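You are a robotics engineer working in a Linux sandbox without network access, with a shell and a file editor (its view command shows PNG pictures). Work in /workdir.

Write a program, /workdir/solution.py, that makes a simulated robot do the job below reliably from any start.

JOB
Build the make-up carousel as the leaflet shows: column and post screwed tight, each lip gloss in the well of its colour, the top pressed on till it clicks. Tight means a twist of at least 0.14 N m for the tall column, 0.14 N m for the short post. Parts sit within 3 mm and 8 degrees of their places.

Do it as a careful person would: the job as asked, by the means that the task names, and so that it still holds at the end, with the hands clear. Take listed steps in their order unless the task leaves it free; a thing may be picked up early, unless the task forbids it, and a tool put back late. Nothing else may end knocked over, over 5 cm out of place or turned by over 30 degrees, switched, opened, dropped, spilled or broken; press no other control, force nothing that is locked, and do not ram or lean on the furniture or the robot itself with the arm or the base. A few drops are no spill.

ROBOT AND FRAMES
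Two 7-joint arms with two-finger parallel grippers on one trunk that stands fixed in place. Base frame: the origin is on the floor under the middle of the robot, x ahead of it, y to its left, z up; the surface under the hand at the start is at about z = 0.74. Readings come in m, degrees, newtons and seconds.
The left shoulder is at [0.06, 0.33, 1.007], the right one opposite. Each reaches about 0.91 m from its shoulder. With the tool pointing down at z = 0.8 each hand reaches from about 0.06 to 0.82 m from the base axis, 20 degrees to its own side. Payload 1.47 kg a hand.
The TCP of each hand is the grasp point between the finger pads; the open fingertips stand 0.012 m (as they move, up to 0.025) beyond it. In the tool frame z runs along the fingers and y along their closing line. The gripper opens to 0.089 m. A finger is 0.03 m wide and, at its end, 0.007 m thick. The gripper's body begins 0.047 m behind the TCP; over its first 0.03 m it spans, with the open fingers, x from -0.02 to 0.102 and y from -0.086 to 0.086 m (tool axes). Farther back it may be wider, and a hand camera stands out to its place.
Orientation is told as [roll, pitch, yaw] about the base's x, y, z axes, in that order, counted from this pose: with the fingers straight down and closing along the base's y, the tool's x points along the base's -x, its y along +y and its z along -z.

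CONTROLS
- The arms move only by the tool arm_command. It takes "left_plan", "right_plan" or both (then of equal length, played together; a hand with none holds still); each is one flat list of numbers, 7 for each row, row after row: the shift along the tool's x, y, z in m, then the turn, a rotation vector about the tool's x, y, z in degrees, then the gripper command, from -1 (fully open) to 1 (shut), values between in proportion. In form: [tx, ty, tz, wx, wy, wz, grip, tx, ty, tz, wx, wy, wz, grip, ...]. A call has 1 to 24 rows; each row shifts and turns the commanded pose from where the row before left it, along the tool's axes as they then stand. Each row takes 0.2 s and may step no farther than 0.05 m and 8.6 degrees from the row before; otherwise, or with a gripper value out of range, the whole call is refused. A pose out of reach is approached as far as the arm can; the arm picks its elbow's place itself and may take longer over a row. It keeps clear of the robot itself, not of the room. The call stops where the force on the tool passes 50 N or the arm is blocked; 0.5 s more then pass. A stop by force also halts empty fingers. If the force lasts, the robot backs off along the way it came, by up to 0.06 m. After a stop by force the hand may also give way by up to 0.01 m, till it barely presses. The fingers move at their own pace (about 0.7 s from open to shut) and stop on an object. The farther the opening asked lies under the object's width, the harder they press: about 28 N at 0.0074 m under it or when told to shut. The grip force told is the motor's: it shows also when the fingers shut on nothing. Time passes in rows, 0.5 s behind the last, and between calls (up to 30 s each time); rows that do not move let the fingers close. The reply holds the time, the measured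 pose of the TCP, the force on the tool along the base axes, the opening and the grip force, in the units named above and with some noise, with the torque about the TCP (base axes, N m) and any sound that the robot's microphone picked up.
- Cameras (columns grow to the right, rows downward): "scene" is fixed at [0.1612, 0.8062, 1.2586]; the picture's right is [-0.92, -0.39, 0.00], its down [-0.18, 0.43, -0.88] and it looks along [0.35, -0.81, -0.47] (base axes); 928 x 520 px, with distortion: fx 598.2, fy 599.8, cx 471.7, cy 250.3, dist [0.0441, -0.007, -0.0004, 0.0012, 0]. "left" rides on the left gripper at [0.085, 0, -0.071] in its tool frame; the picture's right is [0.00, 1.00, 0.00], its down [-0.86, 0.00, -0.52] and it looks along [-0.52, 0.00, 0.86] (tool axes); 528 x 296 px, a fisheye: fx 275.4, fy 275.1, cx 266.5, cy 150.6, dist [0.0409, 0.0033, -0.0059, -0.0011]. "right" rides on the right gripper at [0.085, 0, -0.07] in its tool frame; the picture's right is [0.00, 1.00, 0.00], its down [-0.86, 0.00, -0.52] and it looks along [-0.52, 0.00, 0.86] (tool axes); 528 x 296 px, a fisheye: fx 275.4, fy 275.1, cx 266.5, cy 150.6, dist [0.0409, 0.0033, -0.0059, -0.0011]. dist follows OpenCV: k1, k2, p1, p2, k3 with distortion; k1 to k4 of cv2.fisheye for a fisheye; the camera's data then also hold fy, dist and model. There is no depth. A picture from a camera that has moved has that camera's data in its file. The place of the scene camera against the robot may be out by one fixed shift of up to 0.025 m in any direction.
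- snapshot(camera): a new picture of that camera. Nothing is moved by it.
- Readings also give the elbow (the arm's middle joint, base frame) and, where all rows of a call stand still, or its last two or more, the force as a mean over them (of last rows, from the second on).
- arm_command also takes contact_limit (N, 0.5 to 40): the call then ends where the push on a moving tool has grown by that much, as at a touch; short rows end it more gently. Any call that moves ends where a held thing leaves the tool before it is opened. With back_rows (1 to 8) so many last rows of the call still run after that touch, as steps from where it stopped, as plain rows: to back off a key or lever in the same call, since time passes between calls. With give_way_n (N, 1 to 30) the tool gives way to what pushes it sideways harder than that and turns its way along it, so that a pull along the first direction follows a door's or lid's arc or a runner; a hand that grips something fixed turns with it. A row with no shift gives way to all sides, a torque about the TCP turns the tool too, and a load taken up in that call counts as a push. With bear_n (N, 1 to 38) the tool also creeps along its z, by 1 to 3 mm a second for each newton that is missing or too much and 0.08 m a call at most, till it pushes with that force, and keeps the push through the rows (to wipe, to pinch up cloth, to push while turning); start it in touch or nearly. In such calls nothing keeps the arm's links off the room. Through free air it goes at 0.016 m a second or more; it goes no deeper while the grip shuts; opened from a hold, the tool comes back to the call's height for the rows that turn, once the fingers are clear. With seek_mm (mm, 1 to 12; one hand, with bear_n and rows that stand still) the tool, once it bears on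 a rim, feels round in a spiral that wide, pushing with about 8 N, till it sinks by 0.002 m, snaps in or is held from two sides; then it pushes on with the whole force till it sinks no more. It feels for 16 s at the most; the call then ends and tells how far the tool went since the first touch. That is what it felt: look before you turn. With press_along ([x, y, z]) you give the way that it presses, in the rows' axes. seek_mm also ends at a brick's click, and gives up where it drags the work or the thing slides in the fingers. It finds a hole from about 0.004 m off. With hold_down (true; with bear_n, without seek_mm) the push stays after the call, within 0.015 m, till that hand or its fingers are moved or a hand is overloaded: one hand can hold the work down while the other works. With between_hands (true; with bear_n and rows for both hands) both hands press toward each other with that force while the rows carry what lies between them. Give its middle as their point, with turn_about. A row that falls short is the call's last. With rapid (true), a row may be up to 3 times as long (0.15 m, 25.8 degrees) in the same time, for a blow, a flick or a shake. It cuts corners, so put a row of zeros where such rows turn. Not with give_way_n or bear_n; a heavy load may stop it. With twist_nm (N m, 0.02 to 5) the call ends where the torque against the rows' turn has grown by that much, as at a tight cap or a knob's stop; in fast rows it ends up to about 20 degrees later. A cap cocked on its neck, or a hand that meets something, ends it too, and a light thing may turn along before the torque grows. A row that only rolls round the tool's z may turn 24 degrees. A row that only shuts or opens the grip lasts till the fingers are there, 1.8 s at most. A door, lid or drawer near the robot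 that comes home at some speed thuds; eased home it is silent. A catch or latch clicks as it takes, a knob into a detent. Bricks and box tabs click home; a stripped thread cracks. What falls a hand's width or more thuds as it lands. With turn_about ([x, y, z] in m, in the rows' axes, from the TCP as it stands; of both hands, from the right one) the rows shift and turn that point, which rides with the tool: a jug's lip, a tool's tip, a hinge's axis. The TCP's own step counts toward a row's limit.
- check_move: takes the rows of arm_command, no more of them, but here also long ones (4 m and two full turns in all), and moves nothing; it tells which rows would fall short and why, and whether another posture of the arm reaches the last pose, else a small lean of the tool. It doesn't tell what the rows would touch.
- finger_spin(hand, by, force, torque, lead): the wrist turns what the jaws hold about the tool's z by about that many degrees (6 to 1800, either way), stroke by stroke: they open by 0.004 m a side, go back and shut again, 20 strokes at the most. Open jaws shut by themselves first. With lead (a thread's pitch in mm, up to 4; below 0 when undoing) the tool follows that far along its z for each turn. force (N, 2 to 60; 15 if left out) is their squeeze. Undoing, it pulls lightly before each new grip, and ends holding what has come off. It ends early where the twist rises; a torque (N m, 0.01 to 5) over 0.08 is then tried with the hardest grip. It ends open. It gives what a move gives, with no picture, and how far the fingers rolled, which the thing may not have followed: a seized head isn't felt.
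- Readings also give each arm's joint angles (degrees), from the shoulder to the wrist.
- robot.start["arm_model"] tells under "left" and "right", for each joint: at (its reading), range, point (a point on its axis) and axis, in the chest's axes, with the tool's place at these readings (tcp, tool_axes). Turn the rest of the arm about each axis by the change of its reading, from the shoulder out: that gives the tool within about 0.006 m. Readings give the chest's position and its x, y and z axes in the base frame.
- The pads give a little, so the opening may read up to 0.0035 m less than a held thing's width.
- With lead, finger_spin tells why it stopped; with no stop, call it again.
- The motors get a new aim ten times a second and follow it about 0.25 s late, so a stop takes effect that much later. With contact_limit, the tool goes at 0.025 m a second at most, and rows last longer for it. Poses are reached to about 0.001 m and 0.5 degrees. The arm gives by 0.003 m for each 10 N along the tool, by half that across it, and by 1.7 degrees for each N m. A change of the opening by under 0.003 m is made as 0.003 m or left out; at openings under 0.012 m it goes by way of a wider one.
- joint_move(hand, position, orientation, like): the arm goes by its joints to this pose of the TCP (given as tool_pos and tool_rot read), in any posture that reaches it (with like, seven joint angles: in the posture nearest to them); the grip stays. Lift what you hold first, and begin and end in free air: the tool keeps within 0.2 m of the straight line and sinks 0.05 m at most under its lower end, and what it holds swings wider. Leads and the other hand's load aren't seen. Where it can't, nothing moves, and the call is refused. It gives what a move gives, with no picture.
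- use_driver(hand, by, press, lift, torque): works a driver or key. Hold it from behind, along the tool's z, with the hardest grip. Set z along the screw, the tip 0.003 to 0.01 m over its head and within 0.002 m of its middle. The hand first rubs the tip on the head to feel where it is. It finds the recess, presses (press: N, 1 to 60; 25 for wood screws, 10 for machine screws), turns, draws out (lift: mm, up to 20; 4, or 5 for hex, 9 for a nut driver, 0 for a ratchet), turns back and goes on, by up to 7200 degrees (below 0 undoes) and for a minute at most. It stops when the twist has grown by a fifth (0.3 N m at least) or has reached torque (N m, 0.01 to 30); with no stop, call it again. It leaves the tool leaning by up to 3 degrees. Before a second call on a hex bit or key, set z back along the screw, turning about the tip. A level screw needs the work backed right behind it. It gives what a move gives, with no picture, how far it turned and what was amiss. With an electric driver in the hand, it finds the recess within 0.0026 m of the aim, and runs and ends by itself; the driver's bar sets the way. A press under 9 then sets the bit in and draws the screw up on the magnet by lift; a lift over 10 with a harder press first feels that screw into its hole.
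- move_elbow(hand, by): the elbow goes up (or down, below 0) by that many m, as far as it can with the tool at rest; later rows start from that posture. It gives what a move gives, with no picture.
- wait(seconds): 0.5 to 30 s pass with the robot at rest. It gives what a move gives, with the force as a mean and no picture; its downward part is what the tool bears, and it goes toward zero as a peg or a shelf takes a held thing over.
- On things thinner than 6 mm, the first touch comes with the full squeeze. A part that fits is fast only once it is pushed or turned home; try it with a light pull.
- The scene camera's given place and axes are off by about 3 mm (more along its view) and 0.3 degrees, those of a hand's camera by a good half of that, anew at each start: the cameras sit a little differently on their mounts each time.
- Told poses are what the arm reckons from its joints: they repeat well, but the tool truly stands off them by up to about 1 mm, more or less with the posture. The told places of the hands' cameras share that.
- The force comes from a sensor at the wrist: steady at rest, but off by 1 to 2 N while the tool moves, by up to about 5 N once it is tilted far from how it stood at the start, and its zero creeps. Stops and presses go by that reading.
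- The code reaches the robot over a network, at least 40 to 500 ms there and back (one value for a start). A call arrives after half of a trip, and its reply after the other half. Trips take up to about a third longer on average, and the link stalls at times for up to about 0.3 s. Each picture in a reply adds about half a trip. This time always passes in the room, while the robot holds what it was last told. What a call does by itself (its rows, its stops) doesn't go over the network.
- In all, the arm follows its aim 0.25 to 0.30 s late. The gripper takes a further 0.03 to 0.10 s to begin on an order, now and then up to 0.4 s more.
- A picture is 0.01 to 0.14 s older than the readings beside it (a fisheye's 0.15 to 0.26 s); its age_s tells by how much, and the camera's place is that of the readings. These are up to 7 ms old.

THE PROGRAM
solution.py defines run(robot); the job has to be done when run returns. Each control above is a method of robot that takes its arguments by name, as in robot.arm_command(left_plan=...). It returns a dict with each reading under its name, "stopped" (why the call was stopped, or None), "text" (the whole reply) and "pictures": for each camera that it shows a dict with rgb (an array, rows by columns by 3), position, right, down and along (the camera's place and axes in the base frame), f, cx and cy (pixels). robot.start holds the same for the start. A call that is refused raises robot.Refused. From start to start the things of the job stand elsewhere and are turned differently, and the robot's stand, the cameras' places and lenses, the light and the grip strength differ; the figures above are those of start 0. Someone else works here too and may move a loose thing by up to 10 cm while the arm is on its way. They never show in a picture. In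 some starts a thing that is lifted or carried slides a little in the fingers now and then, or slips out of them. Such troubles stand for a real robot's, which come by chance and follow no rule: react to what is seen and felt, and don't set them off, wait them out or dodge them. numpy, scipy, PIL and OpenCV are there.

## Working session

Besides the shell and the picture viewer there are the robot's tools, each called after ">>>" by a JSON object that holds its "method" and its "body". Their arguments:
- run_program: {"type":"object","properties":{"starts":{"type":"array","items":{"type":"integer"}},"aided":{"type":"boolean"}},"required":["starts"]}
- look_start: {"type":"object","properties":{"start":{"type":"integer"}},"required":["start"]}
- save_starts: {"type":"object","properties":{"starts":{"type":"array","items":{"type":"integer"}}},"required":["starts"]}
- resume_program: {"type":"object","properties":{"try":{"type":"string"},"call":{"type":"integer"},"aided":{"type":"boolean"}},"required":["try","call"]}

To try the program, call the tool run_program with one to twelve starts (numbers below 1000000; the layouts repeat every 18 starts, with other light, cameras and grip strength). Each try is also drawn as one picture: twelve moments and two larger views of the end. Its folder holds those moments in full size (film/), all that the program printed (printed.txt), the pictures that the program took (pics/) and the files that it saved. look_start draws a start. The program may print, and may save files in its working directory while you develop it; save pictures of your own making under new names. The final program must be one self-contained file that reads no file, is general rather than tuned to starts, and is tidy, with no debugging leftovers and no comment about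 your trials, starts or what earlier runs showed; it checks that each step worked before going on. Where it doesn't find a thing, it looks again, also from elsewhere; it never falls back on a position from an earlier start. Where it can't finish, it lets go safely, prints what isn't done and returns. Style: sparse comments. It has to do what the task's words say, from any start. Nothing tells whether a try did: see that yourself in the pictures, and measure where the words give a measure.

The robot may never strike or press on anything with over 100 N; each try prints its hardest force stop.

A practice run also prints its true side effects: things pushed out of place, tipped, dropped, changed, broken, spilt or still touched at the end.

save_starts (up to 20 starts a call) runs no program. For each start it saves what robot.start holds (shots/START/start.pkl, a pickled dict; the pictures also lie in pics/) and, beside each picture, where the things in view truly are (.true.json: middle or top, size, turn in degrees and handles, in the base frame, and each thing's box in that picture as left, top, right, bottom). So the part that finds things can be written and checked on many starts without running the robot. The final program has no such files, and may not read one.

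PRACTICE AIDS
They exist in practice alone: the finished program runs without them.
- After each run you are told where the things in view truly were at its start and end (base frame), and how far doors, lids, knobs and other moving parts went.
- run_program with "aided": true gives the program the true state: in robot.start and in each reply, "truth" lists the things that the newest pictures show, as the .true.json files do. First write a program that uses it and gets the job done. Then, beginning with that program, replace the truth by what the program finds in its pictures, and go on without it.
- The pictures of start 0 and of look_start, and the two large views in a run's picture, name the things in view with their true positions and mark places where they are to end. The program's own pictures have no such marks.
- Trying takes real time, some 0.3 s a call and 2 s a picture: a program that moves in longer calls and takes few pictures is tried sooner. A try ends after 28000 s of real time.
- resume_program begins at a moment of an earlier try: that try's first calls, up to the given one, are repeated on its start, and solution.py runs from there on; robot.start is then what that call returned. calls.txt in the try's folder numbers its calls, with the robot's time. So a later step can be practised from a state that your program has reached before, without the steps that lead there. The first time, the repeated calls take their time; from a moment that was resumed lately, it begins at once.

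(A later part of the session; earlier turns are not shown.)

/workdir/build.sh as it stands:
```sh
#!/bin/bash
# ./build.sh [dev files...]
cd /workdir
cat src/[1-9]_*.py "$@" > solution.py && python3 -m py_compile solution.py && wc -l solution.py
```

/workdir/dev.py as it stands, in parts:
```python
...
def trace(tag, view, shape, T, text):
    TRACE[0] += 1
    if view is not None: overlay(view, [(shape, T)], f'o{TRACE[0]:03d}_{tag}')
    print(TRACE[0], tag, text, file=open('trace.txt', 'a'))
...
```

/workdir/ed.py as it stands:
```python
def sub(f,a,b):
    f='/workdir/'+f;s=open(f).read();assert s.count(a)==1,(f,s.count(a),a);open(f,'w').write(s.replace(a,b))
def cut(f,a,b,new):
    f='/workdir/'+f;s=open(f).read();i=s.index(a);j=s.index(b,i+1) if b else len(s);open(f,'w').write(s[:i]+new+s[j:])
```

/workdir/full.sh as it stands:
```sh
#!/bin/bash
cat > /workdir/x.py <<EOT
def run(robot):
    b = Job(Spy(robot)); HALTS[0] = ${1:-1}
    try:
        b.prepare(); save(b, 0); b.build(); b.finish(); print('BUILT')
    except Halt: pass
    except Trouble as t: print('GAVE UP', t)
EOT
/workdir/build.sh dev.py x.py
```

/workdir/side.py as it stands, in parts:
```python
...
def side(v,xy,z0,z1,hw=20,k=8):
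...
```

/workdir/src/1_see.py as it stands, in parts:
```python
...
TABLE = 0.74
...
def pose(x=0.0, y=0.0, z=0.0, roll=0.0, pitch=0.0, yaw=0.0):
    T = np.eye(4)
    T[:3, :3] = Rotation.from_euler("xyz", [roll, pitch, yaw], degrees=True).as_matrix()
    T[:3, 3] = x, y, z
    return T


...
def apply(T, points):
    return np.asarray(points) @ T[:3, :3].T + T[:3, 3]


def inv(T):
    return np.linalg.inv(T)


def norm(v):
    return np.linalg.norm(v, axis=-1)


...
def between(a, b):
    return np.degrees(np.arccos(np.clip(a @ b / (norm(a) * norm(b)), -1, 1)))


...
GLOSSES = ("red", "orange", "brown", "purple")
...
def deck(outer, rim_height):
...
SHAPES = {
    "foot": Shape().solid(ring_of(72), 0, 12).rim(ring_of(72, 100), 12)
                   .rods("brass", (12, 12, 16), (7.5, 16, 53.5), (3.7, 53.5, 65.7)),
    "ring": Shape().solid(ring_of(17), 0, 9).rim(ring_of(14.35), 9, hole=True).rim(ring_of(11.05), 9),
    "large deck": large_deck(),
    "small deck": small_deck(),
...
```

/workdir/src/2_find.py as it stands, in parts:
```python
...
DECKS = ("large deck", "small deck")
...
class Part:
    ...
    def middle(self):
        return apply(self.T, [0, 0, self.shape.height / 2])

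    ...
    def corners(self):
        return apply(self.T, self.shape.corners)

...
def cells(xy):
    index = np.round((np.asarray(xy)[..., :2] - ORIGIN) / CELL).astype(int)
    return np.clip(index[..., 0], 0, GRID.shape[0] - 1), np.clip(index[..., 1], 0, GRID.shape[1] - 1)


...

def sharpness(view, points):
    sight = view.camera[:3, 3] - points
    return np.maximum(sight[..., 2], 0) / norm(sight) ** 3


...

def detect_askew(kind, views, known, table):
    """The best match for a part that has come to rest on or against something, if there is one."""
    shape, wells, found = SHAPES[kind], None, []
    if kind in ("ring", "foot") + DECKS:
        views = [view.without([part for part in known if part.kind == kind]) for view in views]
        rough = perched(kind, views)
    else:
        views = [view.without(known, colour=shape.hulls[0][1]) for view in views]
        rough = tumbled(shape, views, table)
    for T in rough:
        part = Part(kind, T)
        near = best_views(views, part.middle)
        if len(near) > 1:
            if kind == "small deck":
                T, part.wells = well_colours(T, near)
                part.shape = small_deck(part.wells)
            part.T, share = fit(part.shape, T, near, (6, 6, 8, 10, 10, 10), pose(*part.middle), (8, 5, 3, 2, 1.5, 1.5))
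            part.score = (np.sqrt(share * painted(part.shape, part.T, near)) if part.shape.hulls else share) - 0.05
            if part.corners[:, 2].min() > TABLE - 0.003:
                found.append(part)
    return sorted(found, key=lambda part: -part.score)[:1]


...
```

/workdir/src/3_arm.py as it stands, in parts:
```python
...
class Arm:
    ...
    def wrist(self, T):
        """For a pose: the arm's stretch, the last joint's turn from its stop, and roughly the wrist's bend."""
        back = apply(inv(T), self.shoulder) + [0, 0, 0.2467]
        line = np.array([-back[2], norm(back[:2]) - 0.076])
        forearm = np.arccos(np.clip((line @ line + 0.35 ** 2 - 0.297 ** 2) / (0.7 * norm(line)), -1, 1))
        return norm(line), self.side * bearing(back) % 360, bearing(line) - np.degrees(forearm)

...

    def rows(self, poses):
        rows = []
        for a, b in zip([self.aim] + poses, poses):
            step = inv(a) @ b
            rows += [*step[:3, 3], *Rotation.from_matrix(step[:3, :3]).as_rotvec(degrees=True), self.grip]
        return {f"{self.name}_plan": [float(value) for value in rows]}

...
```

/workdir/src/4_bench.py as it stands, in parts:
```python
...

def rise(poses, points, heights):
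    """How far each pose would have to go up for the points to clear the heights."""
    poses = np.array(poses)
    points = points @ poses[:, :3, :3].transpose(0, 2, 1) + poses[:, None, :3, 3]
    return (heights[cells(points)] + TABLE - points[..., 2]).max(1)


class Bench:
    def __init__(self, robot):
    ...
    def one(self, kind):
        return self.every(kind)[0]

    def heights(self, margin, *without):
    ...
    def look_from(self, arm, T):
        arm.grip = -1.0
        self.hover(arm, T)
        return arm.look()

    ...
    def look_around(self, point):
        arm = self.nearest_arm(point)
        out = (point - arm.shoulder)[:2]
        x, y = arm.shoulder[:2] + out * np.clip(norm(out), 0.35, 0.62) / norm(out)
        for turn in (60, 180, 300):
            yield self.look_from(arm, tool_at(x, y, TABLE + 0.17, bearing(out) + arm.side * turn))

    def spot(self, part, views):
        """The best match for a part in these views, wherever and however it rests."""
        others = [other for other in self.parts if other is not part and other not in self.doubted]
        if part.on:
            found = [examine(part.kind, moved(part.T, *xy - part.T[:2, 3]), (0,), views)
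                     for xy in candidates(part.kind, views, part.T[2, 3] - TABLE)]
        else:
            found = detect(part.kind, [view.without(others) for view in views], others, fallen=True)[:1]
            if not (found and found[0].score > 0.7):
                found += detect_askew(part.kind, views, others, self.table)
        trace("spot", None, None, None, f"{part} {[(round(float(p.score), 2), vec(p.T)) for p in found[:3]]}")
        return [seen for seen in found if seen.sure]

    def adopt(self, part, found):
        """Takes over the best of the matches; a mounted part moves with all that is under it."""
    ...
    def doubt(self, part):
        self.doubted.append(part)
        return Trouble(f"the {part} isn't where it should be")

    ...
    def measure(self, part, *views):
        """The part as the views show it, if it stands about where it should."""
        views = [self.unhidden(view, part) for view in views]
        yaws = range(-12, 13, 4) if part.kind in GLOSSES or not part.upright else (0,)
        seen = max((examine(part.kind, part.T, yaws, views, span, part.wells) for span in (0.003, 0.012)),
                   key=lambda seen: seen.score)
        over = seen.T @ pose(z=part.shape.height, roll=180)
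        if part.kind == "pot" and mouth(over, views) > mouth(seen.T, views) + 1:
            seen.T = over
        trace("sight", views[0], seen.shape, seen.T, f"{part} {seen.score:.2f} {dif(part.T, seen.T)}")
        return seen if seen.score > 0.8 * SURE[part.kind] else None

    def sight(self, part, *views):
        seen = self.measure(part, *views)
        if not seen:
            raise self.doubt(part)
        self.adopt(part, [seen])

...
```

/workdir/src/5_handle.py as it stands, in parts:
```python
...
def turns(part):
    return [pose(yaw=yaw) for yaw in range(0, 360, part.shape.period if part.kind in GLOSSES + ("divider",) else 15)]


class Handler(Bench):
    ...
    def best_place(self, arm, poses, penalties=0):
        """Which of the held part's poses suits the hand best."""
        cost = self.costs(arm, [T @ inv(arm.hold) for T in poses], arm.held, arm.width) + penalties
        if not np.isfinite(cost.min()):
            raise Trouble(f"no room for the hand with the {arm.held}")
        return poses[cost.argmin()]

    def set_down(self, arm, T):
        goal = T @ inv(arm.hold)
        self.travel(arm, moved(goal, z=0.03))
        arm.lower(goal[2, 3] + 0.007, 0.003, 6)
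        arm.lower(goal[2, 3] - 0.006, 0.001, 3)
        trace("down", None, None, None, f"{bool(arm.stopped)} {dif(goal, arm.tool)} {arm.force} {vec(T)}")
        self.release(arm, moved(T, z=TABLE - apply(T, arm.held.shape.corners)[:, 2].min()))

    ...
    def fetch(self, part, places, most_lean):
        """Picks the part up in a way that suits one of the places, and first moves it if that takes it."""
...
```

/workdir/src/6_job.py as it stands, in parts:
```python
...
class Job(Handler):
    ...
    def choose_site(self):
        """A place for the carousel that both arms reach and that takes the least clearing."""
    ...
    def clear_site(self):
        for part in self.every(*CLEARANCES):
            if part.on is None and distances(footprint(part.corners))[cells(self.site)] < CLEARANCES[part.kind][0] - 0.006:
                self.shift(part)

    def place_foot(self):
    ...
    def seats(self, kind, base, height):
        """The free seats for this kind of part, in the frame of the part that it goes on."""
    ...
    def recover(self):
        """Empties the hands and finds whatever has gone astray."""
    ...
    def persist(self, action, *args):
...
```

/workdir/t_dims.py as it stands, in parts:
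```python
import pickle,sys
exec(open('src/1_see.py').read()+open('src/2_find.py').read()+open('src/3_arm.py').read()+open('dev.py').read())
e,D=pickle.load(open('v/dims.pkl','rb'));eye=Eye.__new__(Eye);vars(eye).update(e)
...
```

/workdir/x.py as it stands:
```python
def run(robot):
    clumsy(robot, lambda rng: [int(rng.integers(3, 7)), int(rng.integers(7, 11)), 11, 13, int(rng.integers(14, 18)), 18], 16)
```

```bash
cd /workdir && cat src/5_handle.py
```

```text
# ---------------------------------------------------------------- picking up and setting down

# In mm: the width between the jaws, and how far from the base the fingertips take a standing and a lying part.
GRIPS = {"foot": (15, 24), "ring": (34, 1.2), "large deck": (28, 9), "small deck": (27.5, 18), "column": (24.5, 46, 40),
         "post": (24.5, 7, 14), "divider": (3, 19, 29), "pot": (40, 22, 24), "top": (14, 17.5),
         **dict.fromkeys(GLOSSES, (18, 32, 28))}
# How far the TCP stands to the camera's side of a part, which keeps the wrist off the column.
OFFSETS = {"divider": 10, "pot": 4}
LEANS = (0, 8, -8, 16, -16, 24, -24, 32, -32, 40)
SIDE_LEANS = (-52, 38, 0, 16, -16, 32, -32, -45)
SLACK = 0.012
MARGINS = {0.0: np.inf, 0.0025: 6, 0.006: 1.5, 0.012: 0.5, 0.02: 0.2}


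def grip_width(part, G):
    return 0.055 if part.kind == "divider" and abs(G[0, 1]) > 0.5 else GRIPS[part.kind][0] * MM


def top_grasps(part, most_lean):
    """Groups of tool poses in the frame of an upright part, each with a penalty."""
    for lean in (lean for lean in LEANS if abs(lean) <= most_lean):
        offset, tip = OFFSETS.get(part.kind, 0), GRIPS[part.kind][1]
        if part.kind == "ring":
            offset = -7 * np.sign(lean)
            tip += 8 * abs(np.sin(np.radians(lean)))
        elif part.kind == "post":
            tip += 8 * abs(np.sin(np.radians(lean)))
        T = tool_at(0, 0, 0, 0, lean)
        T = moved(T, *UP * tip * MM - apply(T, [-offset * MM, 0, fingertip(grip_width(part, T))]))
        yield abs(lean) / 8, [turn @ T for turn in turns(part)]


def side_grasps(part, heights, bother):
    """The same for a fallen part, with the jaws closing level; those that can't stand it up cost extra."""
    axes = part.T[:3, :3].T
    if part.kind == "divider":
        across = [sign * axis for axis in axes[:2] for sign in (1, -1) if abs(axis[2]) < 0.35]
    elif abs(axes[2, 2]) > 0.98:
        across = np.c_[ring_of(1, 12), np.zeros(12)]
    else:
        across = [np.cross(UP, sign * axes[2]) for sign in (1, -1)]
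    for y, lean, along in itertools.product(across, SIDE_LEANS, (0, 8, -8, 16, -16)):
        T = pose(roll=90 - between(UP, y), yaw=bearing(y) - 90) @ tool_at(0, 0, 0, 0, lean)
        width, point = grip_width(part, inv(part.T) @ T), apply(part.T, UP * (GRIPS[part.kind][-1] + along) * MM)
        T = moved(T, *point - 0.004 * UP - fingertip(width) * T[:3, 2])
        gap = -0.0006 if part.kind == "divider" else 0.0018
        G = inv(part.T) @ moved(T, z=max(0, headroom(T, width, heights) + gap))
        x, aside, z = apply(inv(G), part.shape.edges[:, :3]).T
        bite = np.minimum(0.015 - abs(x), fingertip(width) - z)[abs(aside) > width / 2 - 0.0005].max(initial=0)
        if bite > 0.0006:
            amiss = min((amiss for amiss, _ in rests(part, G, width)), default=np.inf)
            yield bother * amiss + abs(lean) / 80 * (amiss > 0.5) + abs(along) / 12 + 300 * max(0, 0.004 - bite), [G]


def headroom(T, width, heights):
    """How far the hand would have to go up to open and shut freely."""
    return max(rise([T], hand_points(round(opening, 3), 0.006), heights)[0] for opening in (width, width + SLACK))


def rests(part, G, width):
    """The poses over the origin in which a hand with this grasp can let go, and how far each is from standing."""
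    side = np.cross(G[:3, 1], UP) / norm(np.cross(G[:3, 1], UP))
    for up in (UP, side, -UP, -side):
        if -54 < bearing([-up @ G[:3, 2], -up @ G[:3, 0]]) < 42:
            T = np.eye(4)
            T[:3, :3] = np.cross(np.cross(UP, side), up), np.cross(UP, side), up
            T = moved(T, *-T[:2, 2] * part.shape.height / 2, TABLE - (part.shape.corners @ up).min())
            fall = max(0, headroom(T @ G, width, BARE) + 0.0003)
            yield 1 - up[2] + 150 * fall, moved(T, z=fall)


def turns(part):
    return [pose(yaw=yaw) for yaw in range(0, 360, part.shape.period if part.kind in GLOSSES + ("divider",) else 15)]


class Handler(Bench):
    def costs(self, arm, poses, part, width, spare=0.0):
        """How awkward it is for the hand to stand round the part in each pose."""
        stretch, roll, bend = np.array([arm.wrist(moved(T, z=0.05)) for T in poses]).T
        cost = np.where((stretch > STRETCH - spare) | (bend < 28), np.inf, 20 * np.maximum(0, abs(stretch - 0.45) - 0.15))
        free_roll = 150 - 0.5 * np.array([between(-UP, T[:3, 2]) for T in poses])
        cost += 0.06 * (np.maximum(0, abs(roll - 180) - free_roll) + np.maximum(0, 45 - bend))
        cost += 0.0005 * abs(arm.side * roll - arm.spin(arm.aim))
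        for margin, weight in MARGINS.items():
            points = hand_points(round(width + SLACK, 3), max(0.006, margin))
            left = np.flatnonzero(np.isfinite(cost))
            if len(left):
                cost[left] += np.where(rise([poses[i] for i in left], points, self.heights(margin, part)) > 0, weight, 0)
        return cost

    def plan(self, part, groups, places=()):
        """The cost, the arm and the grasp that best serve to take the part, and to bring it to one of the places."""
        best = (np.inf, None, None)
        for (penalty, grasps), arm in itertools.product(groups, self.arms):
            cost = penalty + 0.3 * (arm is not self.active) + 3 * (not places) * norm((part.middle - arm.shoulder)[:2])
            if cost < best[0]:
                width = grip_width(part, grasps[0])
                picks = self.costs(arm, [part.T @ G for G in grasps], part, width)
                cost += picks.min()
                if places and cost < best[0]:
                    cost += self.costs(arm, [T @ G for T in places for G in grasps], part, width, 0.008).min()
                if cost < best[0]:
                    best = cost, arm, grasps[picks.argmin()]
        return best

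    def pick(self, part, plan):
        """Looks at the part closely, grips it and lifts it clear."""
        _, arm, G = plan
        if arm is None:
            raise Trouble(f"no way to take the {part}")
        before, width, T = part.corners, grip_width(part, G), part.T @ G
        above = moved(T, z=max(TABLE + 0.085, before[:, 2].max() + 0.04) - T[2, 3])
        looks = [above]
        if part.kind == "divider" and part.upright:
            looks = [above @ pose(y=side) for side in (0.022, -0.022)]
        elif part.kind == "divider":
            looks = [tool_at(*part.middle[:2], above[2, 3], arm.spin(above)), above]
        self.sight(part, *[self.look_from(arm, look) for look in looks])
        if norm(part.corners - before).max() > 0.01:
            raise Trouble(f"the {part} has moved")
        T = part.T @ G
        up = UP - T[2, 1] * T[:3, 1]
        above = moved(T, *up / up[2] * (arm.aim - T)[2, 3])
        arm.grip = jaws(width + SLACK)
        arm.line(above, rest=2)
        arm.line(moved(T, *(arm.aim - arm.tool)[:2, 3]), 0.005, contact_limit=5)
        if abs(arm.tool - T)[2, 3] < 0.0025:
            arm.set_opening(width - SLACK if width > 0.05 else 0)
            if max(0.0015, width - 0.0045) < arm.opening < width + 0.002:
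                miss = difference(np.eye(4), inv(arm.tool) @ T) * [1, 0, 1, 0, 1, 0]
                squared = pose(yaw=wrap(bearing(G[:, 1]), 90) * (part.kind in GLOSSES))
                arm.held, arm.width, arm.hold, part.on = part, arm.opening, twist(miss) @ inv(G) @ squared, None
                trace("took", None, None, None, f"{arm.name} {arm.opening:.4f} {arm.force} {vec(arm.tool)}")
                arm.line(moved(arm.aim, *0.02 * up), 0.005)
                arm.line(moved(arm.aim, z=max(0, above[2, 3] - arm.aim[2, 3])))
                return arm
            trace("nogrip", None, None, None, f"{arm.opening:.4f}")
            arm.set_opening(width + SLACK)
        trace("nopick", None, None, None, f"{bool(arm.stopped)} {dif(T, arm.tool)}")
        arm.line(above)
        raise self.doubt(part)

    def check_hold(self, arm):
        """Takes a picture and allows for any sliding in the fingers."""
        view = arm.look()
        part, T = arm.held, arm.tool @ arm.hold
        bare = view.without([other for other in self.parts if other is not part], apply(T, part.shape.corners)[:, 2].min())
        fits = [fit(part.shape, moved(T, z=-slide), [bare], (0.2, 0.2, 5, 0.2, 0.2, 1), reaches=(5, 3, 2, 1.5))
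                for slide in np.arange(0, 0.025, 0.005)]
        seen, share = max(fits, key=lambda one: one[1] - 5 * abs(one[0] - T)[2, 3])
        trace("gauge", bare, part.shape, seen, f"{part} {share:.2f} {dif(seen, T)[2]:.1f} {true_hold(arm)} {arm.opening:.4f}")
        if share > 0.25 and (T - seen)[2, 3] > 0.002:
            trace("SLID", None, None, None, "")
            arm.hold = inv(arm.tool) @ moved(T, z=(seen - T)[2, 3])
        self.update(part, arm.tool @ arm.hold)
        return view

    def release(self, arm, T):
        part, arm.held = arm.held, None
        self.update(part, T)
        arm.set_opening(arm.width + SLACK)
        room_to_open = rise([arm.aim], arm.outline(), self.heights(0.0025))[0]
        arm.line(moved(arm.aim, z=max(room_to_open, part.corners[:, 2].max() + 0.04 - arm.aim[2, 3])), 0.01)

    def best_place(self, arm, poses, penalties=0):
        """Which of the held part's poses suits the hand best."""
        cost = self.costs(arm, [T @ inv(arm.hold) for T in poses], arm.held, arm.width) + penalties
        if not np.isfinite(cost.min()):
            raise Trouble(f"no room for the hand with the {arm.held}")
        return poses[cost.argmin()]

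    def set_down(self, arm, T):
        goal = T @ inv(arm.hold)
        self.travel(arm, moved(goal, z=0.03))
        arm.lower(goal[2, 3] + 0.007, 0.003, 6)
        arm.lower(goal[2, 3] - 0.006, 0.001, 3)
        trace("down", None, None, None, f"{bool(arm.stopped)} {dif(goal, arm.tool)} {arm.force} {vec(T)}")
        self.release(arm, moved(T, z=TABLE - apply(T, arm.held.shape.corners)[:, 2].min()))

    def free_spots(self, arm, part, count=8):
        """Places within easy reach where the part stands clear of all else, each with a penalty."""
        taken = (self.heights(0.0025, part) > 0) | (self.table.top == 0)
        if self.site is not None and part.kind != "foot":
            taken |= norm(GRID - self.site) < 0.12
        room = distances(taken) - (part.shape.radius if part.upright else part.shape.height / 2)
        cost = 40 * np.maximum(0, 0.045 - room) + 2 * norm(GRID - part.middle[:2])
        for other in self.arms:
            reach = norm(GRID - other.shoulder[:2])
            cost += 20 * np.maximum(0, abs(reach - 0.5) - 0.12) if other is arm else 5 * part.upright * np.maximum(0, reach - 0.68)
        return [(xy, cost[cells(xy)]) for xy in peaks(np.where(room > 0.01, -cost, -np.inf), 0.05, -np.inf, count)]

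    def put_away(self, arm, goals=()):
        """Sets the held part on a free spot: standing, or else lying so that it is easy to stand up or take to a goal."""
        part, poses, penalties = arm.held, [], []
        spots = list(itertools.product(self.free_spots(arm, part), range(0, 360, 30)))
        for amiss, rest in rests(part, inv(arm.hold), arm.width):
            places = [pose(*xy, yaw=yaw) @ rest for (xy, _), yaw in spots]
            later = [np.full(len(places), 10 * amiss + 8 * (part.kind == "divider"))]
            regrips = side_grasps(Part(part.kind, rest), BARE, 0 if goals else 8) if abs(rest[2, 2]) < 0.5 else ()
            for (penalty, (G,)), other in itertools.product(regrips, self.arms if goals else [arm]):
                cost = lambda poses: self.costs(other, [T @ G for T in poses], part, grip_width(part, G), 0.008)
                if penalty < 1.2 and (onward := cost(goals).min() if goals else 0) < 6:
                    later.append(3 * amiss + onward + cost(places))
            poses += places
            penalties += list(np.min(later, 0) + [penalty for (_, penalty), _ in spots])
        self.set_down(arm, self.best_place(arm, poses, np.array(penalties)))

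    def shift(self, part, bother=2.5, goals=()):
        """Moves a part to a free spot."""
        groups = list(top_grasps(part, 40)) if part.upright else []
        if part.T[2, 2] < 0.98:
            groups += side_grasps(part, self.heights(0.0, part), bother)
        plan = self.plan(part, groups)
        if plan[1] is None:
            self.drag(part)
            raise self.doubt(part)
        self.put_away(self.pick(part, plan), goals)

    def drag(self, part):
        """Draws a part out of a tight spot with shut fingers."""
        arm, start = self.nearest_arm(part.middle), part.middle[:2]
        room = distances((self.heights(0.0025, part) > 0) | (self.table.top == 0))
        way = max(ring_of(0.05, 16), key=lambda way: sum(room[cells(start + k * way)] for k in (0.5, 1, 1.5)))
        poses = [tool_at(*start, part.corners[:, 2].max() + fingertip(0), yaw) for yaw in range(0, 360, 15)]
        lifts = rise(poses, hand_points(0.0, 0.006), self.heights(0.006, part))
        T = poses[np.argmin(np.maximum(lifts, 0) + [1e-5 * abs(arm.wrist(T)[1] - 180) for T in poses])]
        arm.grip = 1.0
        self.travel(arm, moved(T, z=max(0.06, lifts.min() + 0.01)))
        arm.lower(T[2, 3] - 0.004, 0.003, 3)
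        arm.line(moved(arm.aim, *way), 0.004, bear_n=3)
        trace("drag", None, None, None, f"{vec(T)} {vec(arm.tool)} {arm.force} {arm.stopped}")
        arm.line(moved(arm.aim, z=0.06))
        self.update(part, moved(part.T, *way))

    def fetch(self, part, places, most_lean):
        """Picks the part up in a way that suits one of the places, and first moves it if that takes it."""
        # A fallen divider is too thin to be stood up; it goes to its slot held by its edges.
        goals = [T @ turn for T in places for turn in turns(part) if part.kind == "divider"]
        for bother, limit in ((0 if goals else 2.5, 6), (8, 12), (8, 12), (None, np.inf)):
            if part.upright:
                plan = self.plan(part, top_grasps(part, most_lean), places)
            else:
                plan = self.plan(part, side_grasps(part, self.heights(0.0, part), 0) if goals else (), goals)
            if plan[0] <= limit:
                return self.pick(part, plan)
            self.shift(part, bother, goals)
```

```bash
cd /workdir && cat src/6_job.py; cat dev.py
```

```text
# ---------------------------------------------------------------- the job

# The leaflet's steps: a part, what it goes on, and in mm the height of its seat there and how far
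# over the seat it first meets something and its close fit begins.
STEPS = (("ring", "foot", 16, 50, 37), ("large deck", "foot", 25, 41, 28.5), ("column", "large deck", 29.4, 12, 12),
         *[("divider", "large deck", 3.6, 14, 10)] * 4, *[("pot", "large deck", 3.6, 8, 8)] * 4,
         ("ring", "column", 66, 50, 37), ("small deck", "column", 75, 41, 28), ("post", "small deck", 29, 12, 12),
         *[(colour, "small deck", 3.6, 13, 13) for colour in GLOSSES], ("top", "post", 56, 7.5, 7.5))
SEARCH = [(0, 0), (0, 0), *ring_of(1.3, 6), *ring_of(2.6, 12)]
# How far each kind has to be from the carousel's axis, and the trouble of moving it away.
CLEARANCES = {"large deck": (0.085, 4), "small deck": (0.11, 2), "pot": (0.11, 1), "column": (0.11, 50),
              "divider": (0.11, 50), **dict.fromkeys(("ring", "post", "top") + GLOSSES, (0.12, 1))}
TWIST, PITCH, PRESS, HOVER = 0.22, 1.25, 37, 0.03


class Job(Handler):
    done = 0

    def choose_site(self):
        """A place for the carousel that both arms reach and that takes the least clearing."""
        reach = np.max([norm(GRID - arm.shoulder[:2]) for arm in self.arms], 0)
        cost = np.interp(reach, (0.6, 0.618, 0.625, 0.66, 0.67), (0, 0.5, 5, 7, 50)) + norm(GRID - self.one("foot").middle[:2])
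        inland = distances(1 - self.table.top)
        cost += 50 * (inland < 0.09) + 8 * np.maximum(0, 0.15 - inland) + 50 * (distances(self.table.fixed) < 0.11)
        for part in self.every(*CLEARANCES):
            gap, trouble = CLEARANCES[part.kind]
            spare = distances(footprint(part.corners)) - gap
            cost += np.where(spare < 0.004, trouble, 0.3 * np.maximum(0, 1 - spare / 0.02))
        self.site = cheapest(cost)
        trace("site", None, None, None, f"{self.site * 1e3} {cost.min():.1f}")

    def clear_site(self):
        for part in self.every(*CLEARANCES):
            if part.on is None and distances(footprint(part.corners))[cells(self.site)] < CLEARANCES[part.kind][0] - 0.006:
                self.shift(part)

    def place_foot(self):
        foot = self.one("foot")
        self.choose_site()
        self.clear_site()
        if norm(foot.middle[:2] - self.site) > 0.005:
            place = pose(*self.site, TABLE)
            arm = self.fetch(foot, [place], 16)
            self.set_down(arm, self.best_place(arm, [place @ turn for turn in turns(foot)]))
            self.sight(foot, self.look_from(arm, arm.aim))

    def seats(self, kind, base, height):
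        """The free seats for this kind of part, in the frame of the part that it goes on."""
        radius, yaws = 0, (0,)
        if kind in GLOSSES:
            radius, yaws = WELL_R, (90 * base.wells.index(kind),)
        elif kind in ("divider", "pot"):
            radius, yaws = (SLOT_R, range(0, 360, 90)) if kind == "divider" else (SEAT_R, range(45, 360, 90))
        seats = [pose(yaw=yaw) @ pose(radius * MM, 0, height * MM) for yaw in yaws]
        return [seat for seat in seats
                if all(norm((base.T @ seat - other.T)[:3, 3]) > 0.015 for other in self.every(kind) if other.on is base)]

    def enter(self, arm, goal, lead, entry):
        """Lowers the held part till it has entered its close fit, feeling about for it if need be."""
        home = goal[2, 3]
        arm.line(moved(goal, z=arm.aim[2, 3] - home), 0.005)
        if not arm.lower(home + lead + 0.007, 0.003, 6):
            trace("early", None, None, None, f"{dif(goal, arm.tool)} {arm.force}")
            return False
        if lead > entry + 0.005:
            arm.settle(moved(goal, z=lead + 0.007), 0.001)
            if not arm.lower(home + entry + 0.006, 0.002, 4):
                trace("lead", None, None, None, f"{dif(goal, arm.tool)}")
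                return False
        too_high = 0
        for x, y in SEARCH:
            arm.settle(moved(goal, x * MM, y * MM, entry + 0.006))
            arm.lower(home + entry - 0.005, 0.0007, 4)
            trace("try", None, None, None, f"{x:.1f} {y:.1f} at{(inv(goal) @ arm.tool)[:2, 3] * 1e3} z{dif(goal, arm.tool)[2]:.1f} F{arm.force} {'HIT' if arm.stopped else ''}")
            if arm.tool[2, 3] < home + entry - 0.0035:
                return True
            too_high += arm.tool[2, 3] > home + entry + 0.004
            if too_high > 2:
                break
        return False

    def lower_home(self, arm, home):
        arm.lower(home - 0.007, 0.0015, 6)
        trace("home", None, None, None, f"{1e3 * (arm.tool[2, 3] - home):.1f} F{arm.force} {'HIT' if arm.stopped else ''}")
        return bool(arm.stopped) and arm.tool[2, 3] < home + 0.0045

    def spin(self, arm, by, **options):
        arm.note(self.robot.finger_spin(hand=arm.name, by=by, force=30, lead=np.sign(by) * PITCH, **options))
        arm.aim, arm.grip = arm.tool, jaws(arm.opening)
        trace("spin", None, None, None, f"{1e3 * arm.tool[2, 3]:.1f} {arm.reply['text'][arm.reply['text'].find('fingers rolled'):]!r}")
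        return abs(float(re.search(r"fingers rolled: (\S+)", arm.reply["text"])[1]))

    def screw_home(self, arm, home):
        """Screws the part in till it is tight, and out again if it gets tight too early or never."""
        arm.lower(home - 0.002, 0.0007, 4)
        trace("thread", None, None, None, f"{1e3 * (arm.tool[2, 3] - home):.1f} F{arm.force} {'HIT' if arm.stopped else ''}")
        turn = 0
        while turn < 2400:
            turn += max(90, self.spin(arm, 900, torque=TWIST))
            if "torque asked for" in arm.reply["text"]:
                if turn > 1100:
                    return True
                break
        self.spin(arm, -min(turn + 180, 1800))
        arm.set_opening(0)
        return False

    def press_home(self, arm, home):
        for _ in range(16):
            arm.line(moved(arm.aim, z=-0.002), 0.0007)
            trace("press", None, None, None, f"{1e3 * (arm.tool[2, 3] - home):.1f} F{arm.force} {arm.stopped} {arm.reply.get('heard')}")
            if "snap" in arm.reply["text"] or "click" in arm.reply["text"]:
                arm.line(moved(arm.aim, z=0.0003 * max(0, arm.force[2] - 3)), 0.001)
                return True
            if arm.force[2] > PRESS or arm.stopped:
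                break
        return False

    def install(self, kind, onto, height, lead, entry):
        self.clear_site()
        base, lead, entry = self.one(onto), lead * MM, entry * MM
        seats, lean = self.seats(kind, base, height), 24 if kind in GLOSSES + ("pot", "divider") else 0
        loose = sorted((part for part in self.every(kind) if part.on is None), key=lambda part: norm(part.middle[:2] - self.site))
        part = min(loose if kind == "ring" else loose[::-1], key=lambda part: part.upright)
        arm = self.fetch(part, [base.T @ seat for seat in seats], lean)
        seat = inv(base.T) @ self.best_place(arm, [base.T @ seat @ turn for seat in seats for turn in turns(part)])
        above = moved(base.T @ seat @ inv(arm.hold), z=lead + HOVER)
        if kind in DECKS:
            aside = [above @ pose(-0.02, side * (part.shape.radius + 0.06)) for side in (1, -1)]
            self.hover(arm, min(aside, key=lambda T: arm.wrist(T)[0]))
        else:
            self.travel(arm, above)
        self.sight(base, self.check_hold(arm))
        goal = base.T @ seat @ inv(arm.hold)
        if kind in DECKS:
            self.travel(arm, moved(goal, z=lead + HOVER))
        else:
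            arm.line(moved(arm.aim, z=max(0, goal[2, 3] + lead + 0.012 - arm.aim[2, 3])), 0.005)
        drive_home = {"column": self.screw_home, "post": self.screw_home, "top": self.press_home}.get(kind, self.lower_home)
        if not (self.enter(arm, goal, lead, entry) and drive_home(arm, goal[2, 3])):
            arm.line(moved(arm.aim, z=goal[2, 3] + lead + 0.015 - arm.aim[2, 3]), 0.002, contact_limit=7)
            raise Trouble(f"the {part} didn't go home")
        self.release(arm, base.T @ seat)
        part.on = base
        self.confirm(part, [self.look_from(arm, arm.aim @ pose(y=0.025 * (kind == "divider")))])

    def confirm(self, part, views):
        """Makes sure that a mounted part is seen in its seat, from elsewhere if need be."""
        for view in itertools.chain(views, self.look_around(part.middle)):
            seen = self.measure(part, view)
            if seen and norm(seen.middle - part.middle) < 0.006:
                return
        part.on = None
        raise self.doubt(part)

    def recover(self):
        """Empties the hands and finds whatever has gone astray."""
        for arm in self.arms:
            part = arm.held
            if part and arm.gripping:
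                self.update(part, arm.tool @ arm.hold)
                self.put_away(arm)
            elif part:
                arm.held, part.T = None, pose(*(arm.tool @ arm.hold)[:2, 3], TABLE)
                self.doubted.append(part)
        while self.doubted:
            self.search(self.doubted[-1])
            self.doubted.pop()

    def persist(self, action, *args):
        for _ in range(10):
            try:
                self.recover()
                return action(*args)
            except Trouble as trouble:
                print(f"Trying again: {trouble}.")
                last = trouble
                halt(self)
        raise last

    def prepare(self):
        missing = self.survey()
        if missing:
            raise Trouble(f"not found: {', '.join(missing)}")
        for arm, kind in zip(self.arms[::-1], DECKS[::-1]):
            self.persist(self.calibrate, arm, self.one(kind))
        self.persist(self.place_foot)

    def build(self):
        for step in STEPS[self.done:]:
            self.persist(self.install, *step)
            self.done += 1
            save(self, self.done)

    def finish(self):
        """Lets go of everything and takes the hands away."""
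        for arm in self.arms:
            with contextlib.suppress(Trouble, self.robot.Refused):
                if arm.held and arm.gripping:
                    self.put_away(arm)
            with contextlib.suppress(Trouble, self.robot.Refused):
                arm.held = None
                arm.set_opening(0.089)
                self.drive(arm, self.parking(arm))


def run(robot):
    job = Job(robot)
    try:
        job.prepare()
        job.build()
        print("The carousel is built.")
    except (Trouble, robot.Refused) as trouble:
        print(f"Stopped, as {trouble}. Not fitted: {', '.join(step[0] for step in STEPS[job.done:])}.")
    job.finish()


# ---- dev only
import re, pickle, os, sys, time
np.set_printoptions(precision=1, suppress=True, linewidth=200)
class Spy:
    def __init__(self, robot, n=0):
        self.r, self.n, self.start, self.Refused = robot, n, dict(robot.start), robot.Refused
        if len(self.start.get('pictures', {})) < 3:
            self.start['pictures'] = {h: self.snapshot(camera=h)['pictures'][h] for h in ('left', 'right')}
    def __getattr__(self, name):
        f = getattr(self.r, name)
        def g(**k):
            self.n += 1
            o = f(**k)
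            if o.get('truth'): TRUTH[:] = o['truth']['things'] if isinstance(o['truth'], dict) else o['truth']
            with open('log.txt', 'a') as fl:
                opt = {a: (len(b)//7 if 'plan' in a else b) for a, b in k.items()}
                h = k.get('hand', 'left' if 'left_plan' in k else 'right')
                extra = [l for l in o['text'].split('\n') if not re.match(r'(left|right)_|chest|time|(left|right) joints allow', l)]
                print(self.n, name, opt, *([o['time']] + [o[f'{h}_{x}'] for x in ('tool_pos', 'tool_rot', 'wrist_force', 'ft_torque', 'opening', 'joint angles')] + extra if 'time' in o and name != 'snapshot' else extra if name == 'check_move' else []), file=fl)
            return o
        return g
def overlay(v, parts, name, k=2):
    im = np.clip(v.balanced(.1)*290, 0, 255).astype(np.uint8)[:, :, ::-1]; im = cv2.resize(im, None, fx=k, fy=k, interpolation=cv2.INTER_CUBIC)
    m = cv2.resize(v.clear, None, fx=k, fy=k, interpolation=0); im[cv2.morphologyEx(m, cv2.MORPH_GRADIENT, np.ones((2, 2), np.uint8)) > 0] = (255, 0, 0)
    for shape, T in parts:
        for x, y in (v.outline(shape, T)[1]+.5)*k-.5: cv2.circle(im, (int(x*8), int(y*8)), 4, (0, 255, 0), -1, cv2.LINE_AA, 3)
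    cv2.imwrite(name+'.png', im)
def vec(T): return np.r_[T[:3, 3]*1e3, Rotation.from_matrix(T[:3, :3]).as_euler('xyz', degrees=True)]
def dif(a, b): d = difference(a, b); return np.r_[d[:3]*1e3, np.degrees(d[3:])]
def save(job, name):
    st = dict(parts=[{**vars(p), 'shape': None, 'on': job.parts.index(p.on) if p.on else None} for p in job.parts], table=vars(job.table),
              arms=[dict(eye=vars(a.eye), grip=a.grip, aim=a.aim, hold=a.hold, width=a.width, held=job.parts.index(a.held) if a.held else None) for a in job.arms], done=job.done, site=job.site, doubted=[job.parts.index(p) for p in job.doubted])
    pickle.dump(st, open(f'state_{name}.pkl', 'wb')); print('SAVED', name, '+', job.robot.n)
def load(job, path):
    st = pickle.load(open('/workdir/runs/'+path, 'rb'))
    job.parts = [Part(d['kind'], d['T']) for d in st['parts']]
    for p, d in zip(job.parts, st['parts']):
        vars(p).update(d); p.shape = small_deck(p.wells) if p.wells else SHAPES[p.kind]
        p.on = None if d['on'] is None else job.parts[d['on']]
    job.done = st.get('done', sum(p.on is not None for p in job.parts))
    job.site = st.get('site', job.one('foot').T[:2, 3]); job.doubted = [job.parts[i] for i in st.get('doubted', [])]
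    job.table = Table.__new__(Table); vars(job.table).update(st['table'])
    for a, d in zip(job.arms, st['arms']):
        vars(a.eye).update(d['eye']); a.grip, a.aim, a.hold = d['grip'], d['aim'], d['hold']
        a.width = d.get('width', 0)
        assert not hasattr(job.robot, 'r') or norm((a.aim - a.tool)[:3, 3]) < .004, 'replay differs'
        a.held = None if d['held'] is None else job.parts[d['held']]
TRACE, TRUTH, HALTS = [0], [], [99]
QUIET = ['took', 'gauge', 'sight', 'try', 'home', 'down', 'cal', 'site', 'thread', 'spin', 'press']
def trace(tag, view, shape, T, text):
    TRACE[0] += 1
    if view is not None: overlay(view, [(shape, T)], f'o{TRACE[0]:03d}_{tag}')
    print(TRACE[0], tag, text, file=open('trace.txt', 'a'))
_print = print
def print(*a, **k):
    if 'file' not in k: _print(*a, file=open('trace.txt', 'a'))
    if 'file' in k or not str(a[0]).startswith(('SAVED', 'DROP')): _print(*a, **k)
class Halt(Exception): pass
def halt(job):
    save(job, f'trouble{TRACE[0]}')
    HALTS[0] -= 1
    if HALTS[0] < 0: raise Halt
def true_hold(arm):
    if not TRUTH: return ''
    m = apply(arm.tool @ arm.hold, [0, 0, arm.held.shape.height / 2])
    t = min(TRUTH, key=lambda t: norm(np.array(t['centre']) - m))
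    d = (np.array(t['centre']) - m) @ arm.tool[:3, :3] * 1e3
    return f"true {d}" if norm(d) < 30 else ''
def probe(b, arm, goal, z0, z1, offsets, limit=2, step=.0006):
    for dx, dy in offsets:
        g = goal @ pose(dx*MM, dy*MM)
        arm.line(moved(g, z=z0), .005); pre = (inv(goal) @ arm.tool)[:3, 3]*1e3
        ok = arm.line(moved(g, z=z1), step, contact_limit=limit)
        print((dx, dy), 'pre', pre[:2], 'IN ' if ok else 'HIT', (inv(goal) @ arm.tool)[:2, 3]*1e3, 'z%.1f' % dif(goal, arm.tool)[2], 'F', arm.force)
        arm.line(moved(arm.aim, z=z0-(arm.aim-goal)[2, 3]), .005)
def inhand(b, arm, tag):
    v = arm.look(); p = arm.held
    T, sh = fit(p.shape, arm.tool @ arm.hold, [v], (3, .5, 3, .3, 8, 1), frame=arm.tool, reaches=(8, 6, 4, 3, 2, 1.5))
    trace('inhand', v, p.shape, T, f"{tag} {sh:.2f} {dif(arm.hold, inv(arm.tool) @ T)} world {vec(T)} F{arm.force}")
def drop(b, part, xy, h=.06, speed=.03, lean=0):
    arm = b.pick(part, b.plan(part, top_grasps(part, 24)))
    T = moved(arm.aim, *(np.r_[xy, TABLE + h] - (arm.aim @ arm.hold)[:3, 3]))
    d = (T - arm.aim)[:3, 3] * [1, 1, 0]; d = d / norm(d) * speed if norm(d) > .001 else np.array([speed, 0, 0])
    b.travel(arm, moved(T, *-4.5 * d))
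    poses = [moved(T, *(k - 3.5) * d) for k in range(6)]
    plan = arm.rows(poses); rows = np.array(list(plan.values())[0]).reshape(-1, 7); rows[2:, 6] = jaws(arm.width + .008)
    arm.note(b.robot.arm_command(**{list(plan)[0]: rows.ravel().tolist()})); arm.aim = poses[-1]; arm.grip = rows[-1, 6]; arm.width = np.inf
def loose(b, kind, k=0):
    L = [p for p in b.every(kind) if p.on is None]; return L[k % len(L)]
def truth_near(p):
    if not TRUTH: return ''
    t = min(TRUTH, key=lambda t: norm(np.array(t['centre']) - p.middle)); return f"truth {t['name'][:12]} {(np.array(t['centre']) - p.middle) * 1e3} tilt {t.get('tilt')} vs {between(UP, p.T[:3, 2]):.0f}"
def dropon(b, kind, spots, at=None):
    """static drops at (radius mm, bearing, height mm) round the carousel (or round `at`)"""
    for k, (r, a, h) in enumerate(spots):
        p = loose(b, kind, k)
        try:
            def go():
                place = pose(*((at or b.one('foot')).middle[:2] + pose(yaw=a)[:2, 0] * r * MM), TABLE + h * MM, yaw=37 * k)
                arm = b.fetch(p, [moved(place, z=.05)], 24)
                T = b.best_place(arm, [moved(place, z=.05) @ t for t in turns(p)])
                T = moved(T, z=-.05) @ inv(arm.hold)
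                b.travel(arm, moved(T, z=max(0, rise([T], arm.outline(), b.heights(.006))[0] + .004)))
                print('DROP', p, vec(arm.tool @ arm.hold))
                arm.width = np.inf; h_, arm.held = arm.held, None; arm.set_opening(arm.opening + .01); arm.held = h_
            b.persist(go)
            b.persist(lambda: None)
            print('FOUND', p, vec(p.T), truth_near(p)); save(b, f'found{TRACE[0]}')
            arm = b.nearest_arm(p.middle)
            trace('fell', b.look_from(arm, tool_at(*p.middle[:2], TABLE + .12, 120 * arm.side)), p.shape, p.T, str(p))
            def mend():
                b.clear_site()
                for bother in (2.5, 8, 8):
                    if p.T[2, 2] < .98 or p.T[2, 3] > TABLE + .003: b.shift(p, bother)
                arm = b.nearest_arm(p.middle)
                b.sight(p, b.look_from(arm, tool_at(*p.middle[:2], TABLE + .13, 120 * arm.side)))
            b.persist(mend); print('MENDED', p, vec(p.T))
        except Trouble as t:
            print('FAILED', p, t); raise Halt
def standtest(b, n=10):
    def release(arm, T, variant):
        part, arm.held = arm.held, None
        b.update(part, T)
        if arm.width < .01 and variant:
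            arm.set_opening(.0065)
            arm.line(moved(arm.aim, z=.03), .003)
        else: arm.set_opening(arm.width + SLACK)
        arm.line(moved(arm.aim, z=part.corners[:, 2].max() + 0.04 - arm.aim[2, 3]), 0.01)
    p = loose(b, 'divider', 0)
    for k in range(n):
        b.release = lambda arm, T: release(arm, T, k % 2)
        was = p.upright
        b.persist(b.shift, p, 8)
        arm = b.active; w = arm.width
        v = b.look_from(arm, tool_at(*p.middle[:2], TABLE + .11, 120 * arm.side))
        t = min((t for t in TRUTH if 'divider' in t['name']), key=lambda t: norm(np.array(t['centre']) - p.middle))
        up = t['centre'][2] > TABLE + .015
        print('STAND', k, 'variant', k % 2, 'width %.3f' % w, 'meant', p.upright, 'stands', up, (np.array(t['centre']) - p.middle) * 1e3)
        if up and k % 3 == 2:
            arm.grip = 1.; T = tool_at(*p.middle[:2], TABLE + .035 + fingertip(0), 0); T = turned(T, wrap(bearing(p.T[:, 0]) - 120 * arm.side, 180) + 120 * arm.side)
            b.travel(arm, moved(T @ pose(y=.025), z=.05)); arm.line(T @ pose(y=.025), .01); arm.line(T @ pose(y=-.005), .005); arm.line(moved(arm.aim, z=.05)); up = False
        if not up and p.upright: b.doubted.append(p); b.recover()
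def flattest(b):
    """lets each divider fall on the table, then installs it"""
    for k in range(4):
        p = loose(b, 'divider', k)
        xy = b.site + (p.middle[:2] - b.site) * (.5 + .04 * k)
        def go():
            arm = b.pick(p, b.plan(p, top_grasps(p, 24)))
            b.travel(arm, turned(moved(arm.aim, *(np.r_[xy, TABLE + .04] - (arm.aim @ arm.hold)[:3, 3])), 40 * k * arm.side))
            arm.width = np.inf; arm.held = None; arm.set_opening(.03); arm.held = p
        b.persist(go); b.persist(lambda: None); print('FOUND', vec(p.T), truth_near(p))
        b.persist(b.install, *STEPS[b.done]); b.done += 1; save(b, b.done); print('IN', truth_near(p))
class Clumsy(Job):
    """drops things near the end of the carry to the carousel"""
    drops = {}
    def travel(self, arm, goal):
        if arm.held and self.done in self.drops and arm.held.kind == STEPS[self.done][0] and self.every('foot') and norm(goal[:2, 3] - self.site) < .2 and goal[2, 3] > TABLE + .1 and sys._getframe(1).f_code.co_name in ('install', 'hover'):
            d = self.drops.pop(self.done)
            for other in self.arms:
                if other is not arm and norm((other.aim - self.parking(other))[:3, 3]) > 0.01: self.drive(other, self.parking(other))
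            self.active = arm
            way = sum(self.route(arm, goal), [])
            k = max(1, min(i for i, T in enumerate(way) if norm((T - goal)[:2, 3]) <= d + 1e-6))
            if k > 8: arm.play(way[:k - 8])
            poses = way[max(0, k - 8):k + 2]
            plan = arm.rows(poses); rows = np.array(list(plan.values())[0]).reshape(-1, 7); rows[min(8, k):, 6] = jaws(arm.width + .008)
            arm.note(self.robot.arm_command(**{list(plan)[0]: rows.ravel().tolist()})); arm.aim = poses[-1]; arm.grip = rows[-1, 6]; arm.width = np.inf
            print('DROP', arm.held, 'd %.0f' % (d * 1e3), vec(arm.tool @ arm.hold))
            raise Trouble(f'dropped {arm.held}')
        return super().travel(arm, goal)
    def search(self, part):
        super().search(part); print('DROP found', part, '%.2f' % part.score, vec(part.T), truth_near(part))
def clumsy(robot, steps, halts=12):
    b = Clumsy(Spy(robot)); HALTS[0] = halts
    rng = np.random.default_rng(int(abs(robot.start['left_tool_pos'][0] + robot.start['right_tool_pos'][1] * 7) * 1e5))
    b.drops = {k: rng.uniform(0, .13) for k in steps(rng)}
    try:
        b.prepare(); save(b, 0); b.build(); b.finish(); print('BUILT')
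    except Halt: pass
    except Trouble as t: print('GAVE UP', t)
```

```bash
cd /workdir && cp -r src src_042 && cat > e1.py <<'EOF'
from ed import *
sub('src/3_arm.py', '''    def rows(self, poses):
''', '''    def rolled(self, T):
        """The pose turned about the tool's axis, so that the camera looks from another side."""
        return T @ pose(yaw=np.copysign(75, self.wrist(T)[1] - 180) * self.side)

    def rows(self, poses):
''')
sub('src/4_bench.py', '''        yaws = range(-12, 13, 4) if part.kind in GLOSSES or not part.upright else (0,)
''', '''        yaws = range(-12, 13, 4) if not part.upright else range(-42, 45, 6) if part.kind in GLOSSES else (0,)
''')
sub('src/4_bench.py', '''                found += detect_askew(part.kind, views, others, self.table)
''', '''                found += detect_askew(part.kind, views, others, self.table, self.heights(0.012, part))
''')
sub('src/4_bench.py', '''        return [seen for seen in found if seen.sure]
''', '''        return [seen for seen in found if seen.sure and any(norm((seen.middle - arm.shoulder)[:2]) < 0.76 for arm in self.arms)]
''')
sub('src/2_find.py', '''def detect_askew(kind, views, known, table):''', '''def detect_askew(kind, views, known, table, heights):''')
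sub('src/2_find.py', '''    shape, wells, found = SHAPES[kind], None, []''', '''    shape, found = SHAPES[kind], []''')
sub('src/2_find.py', '''            if part.corners[:, 2].min() > TABLE - 0.003:
''', '''            if part.corners[:, 2].min() > TABLE - 0.003 and rise([part.T], shape.points, heights)[0] > -0.008:
''')
r = '''def rise(poses, points, heights):
    """How far each pose would have to go up for the points to clear the heights."""
    poses = np.array(poses)
    points = points @ poses[:, :3, :3].transpose(0, 2, 1) + poses[:, None, :3, 3]
    return (heights[cells(points)] + TABLE - points[..., 2]).max(1)


'''
sub('src/4_bench.py', r, '')
sub('src/2_find.py', 'def sharpness(view, points):', r + 'def sharpness(view, points):')
sub('src/5_handle.py', '''        looks = [above]
''', '''        looks = [arm.rolled(above), above]
''')
sub('src/5_handle.py', '''        if norm(part.corners - before).max() > 0.01:
''', '''        if norm(part.corners - before).max() > 0.01 or between(T[:3, 0], (part.T @ G)[:3, 0]) > 20:
''')
cut('src/6_job.py', '    def place_foot(self):', '    def seats(self', '''    def place_foot(self, foot):
        self.choose_site()
        self.clear_site()
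        if norm(foot.middle[:2] - self.site) > 0.005:
            place = pose(*self.site, TABLE)
            arm = self.fetch(foot, [place], 16)
            self.set_down(arm, self.best_place(arm, [place @ turn for turn in turns(foot)]))
            self.sight(foot, self.look_from(arm, arm.aim))

    def arrange(self):
        """Sees to it that the carousel stands within reach and with room round it."""
        foot = self.one("foot")
        if any(part.on for part in self.parts):
            self.site = foot.middle[:2]
        elif self.site is None or norm(foot.middle[:2] - self.site) > 0.01:
            self.place_foot(foot)
        self.clear_site()

''')
sub('src/6_job.py', '''        self.clear_site()
        base, lead, entry''', '''        self.arrange()
        base, lead, entry''')
cut('src/6_job.py', '        self.confirm(part, [self.look_from', '    def recover(self):', '''        if drive_home == self.lower_home:
            self.confirm(part, arm)

    def confirm(self, part, arm):
        """Makes sure that a part that only rests in its seat is seen there from two sides."""
        first, slack, agreed = arm.aim @ pose(y=0.025 * (part.kind == "divider")), 0.0045 if part.kind == "divider" else 0.0025, 0
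        for view in itertools.chain((self.look_from(arm, T) for T in (first, arm.rolled(first))), self.look_around(part.middle)):
            if part.on.kind in DECKS and (base := self.measure(part.on, view)):
                self.adopt(part.on, [base])
            seen = self.measure(part, view)
            agreed += bool(seen and norm(seen.middle - part.middle) < slack)
            trace("confirm", None, None, None, f"{part} {agreed} {seen and 1e3 * norm(seen.middle - part.middle)}")
            if agreed == 2:
                return
        part.on = None
        raise self.doubt(part)

''')
sub('src/6_job.py', '''        self.persist(self.place_foot)
''', '')
EOF
python3 e1.py && grep -n "unhidden" -A4 src/4_bench.py | head -20; cat tr.sh
```

```text
192:    def unhidden(self, view, part):
193-        """The view without whatever may hide the part."""
194-        return view.without([other for other in self.parts if other is not part and other is not part.on], part.middle[2])
195-
196-    def measure(self, part, *views):
--
198:        views = [self.unhidden(view, part) for view in views]
199-        yaws = range(-12, 13, 4) if not part.upright else range(-42, 45, 6) if part.kind in GLOSSES else (0,)
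200-        seen = max((examine(part.kind, part.T, yaws, views, span, part.wells) for span in (0.003, 0.012)),
201-                   key=lambda seen: seen.score)
202-        over = seen.T @ pose(z=part.shape.height, roll=180)
--
218:        views = [self.unhidden(self.look_from(arm, T), deck) for T in poses]
219-        seen = [examine(deck.kind, deck.T, (0,), [view], wells=deck.wells) for view in views]
220-        if any(not part.sure or norm(part.middle - seen[0].middle) > 0.012 for part in seen):
221-            raise self.doubt(deck)
222-        middle = np.mean([part.middle for part in seen], 0)
#!/bin/bash
sed 's/  */ /g;s/np.float[0-9]*//g;s/array//g;s/\[ /[/g' /workdir/runs/$1/trace.txt | cut -c1-${2:-170}
```

```bash
cd /workdir && cat > e2.py <<'EOF'
from ed import *
cut('src/6_job.py', '    def confirm(self, part, arm):', '    def recover(self):', '''    def seated(self, part, view):
        """Whether the view shows a mounted part in its seat, which may have turned with its deck."""
        seen, places = self.measure(part, view), [part.middle]
        if part.on.kind in DECKS and (base := self.measure(part.on, view)):
            places.append(apply(base.T @ inv(part.on.T), part.middle))
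        trace("confirm", None, None, None, f"{part} {seen and 1e3 * norm(seen.middle - places)}")
        return bool(seen) and norm(seen.middle - places).min() < (0.0045 if part.kind == "divider" else 0.0025)

    def confirm(self, part, arm):
        """Makes sure that a part that only rests in its seat is seen there from two sides."""
        first, agreed = arm.aim @ pose(y=0.025 * (part.kind == "divider")), 0
        close_ups = (self.look_from(arm, T) for T in (first, arm.rolled(first)))
        for view in itertools.chain(close_ups, self.look_around(part.middle)):
            agreed += self.seated(part, view)
            if agreed == 2:
                return
        part.on = None
        raise self.doubt(part)

''')
EOF
python3 e2.py && ./full.sh 8
```

```text
1810 solution.py
```

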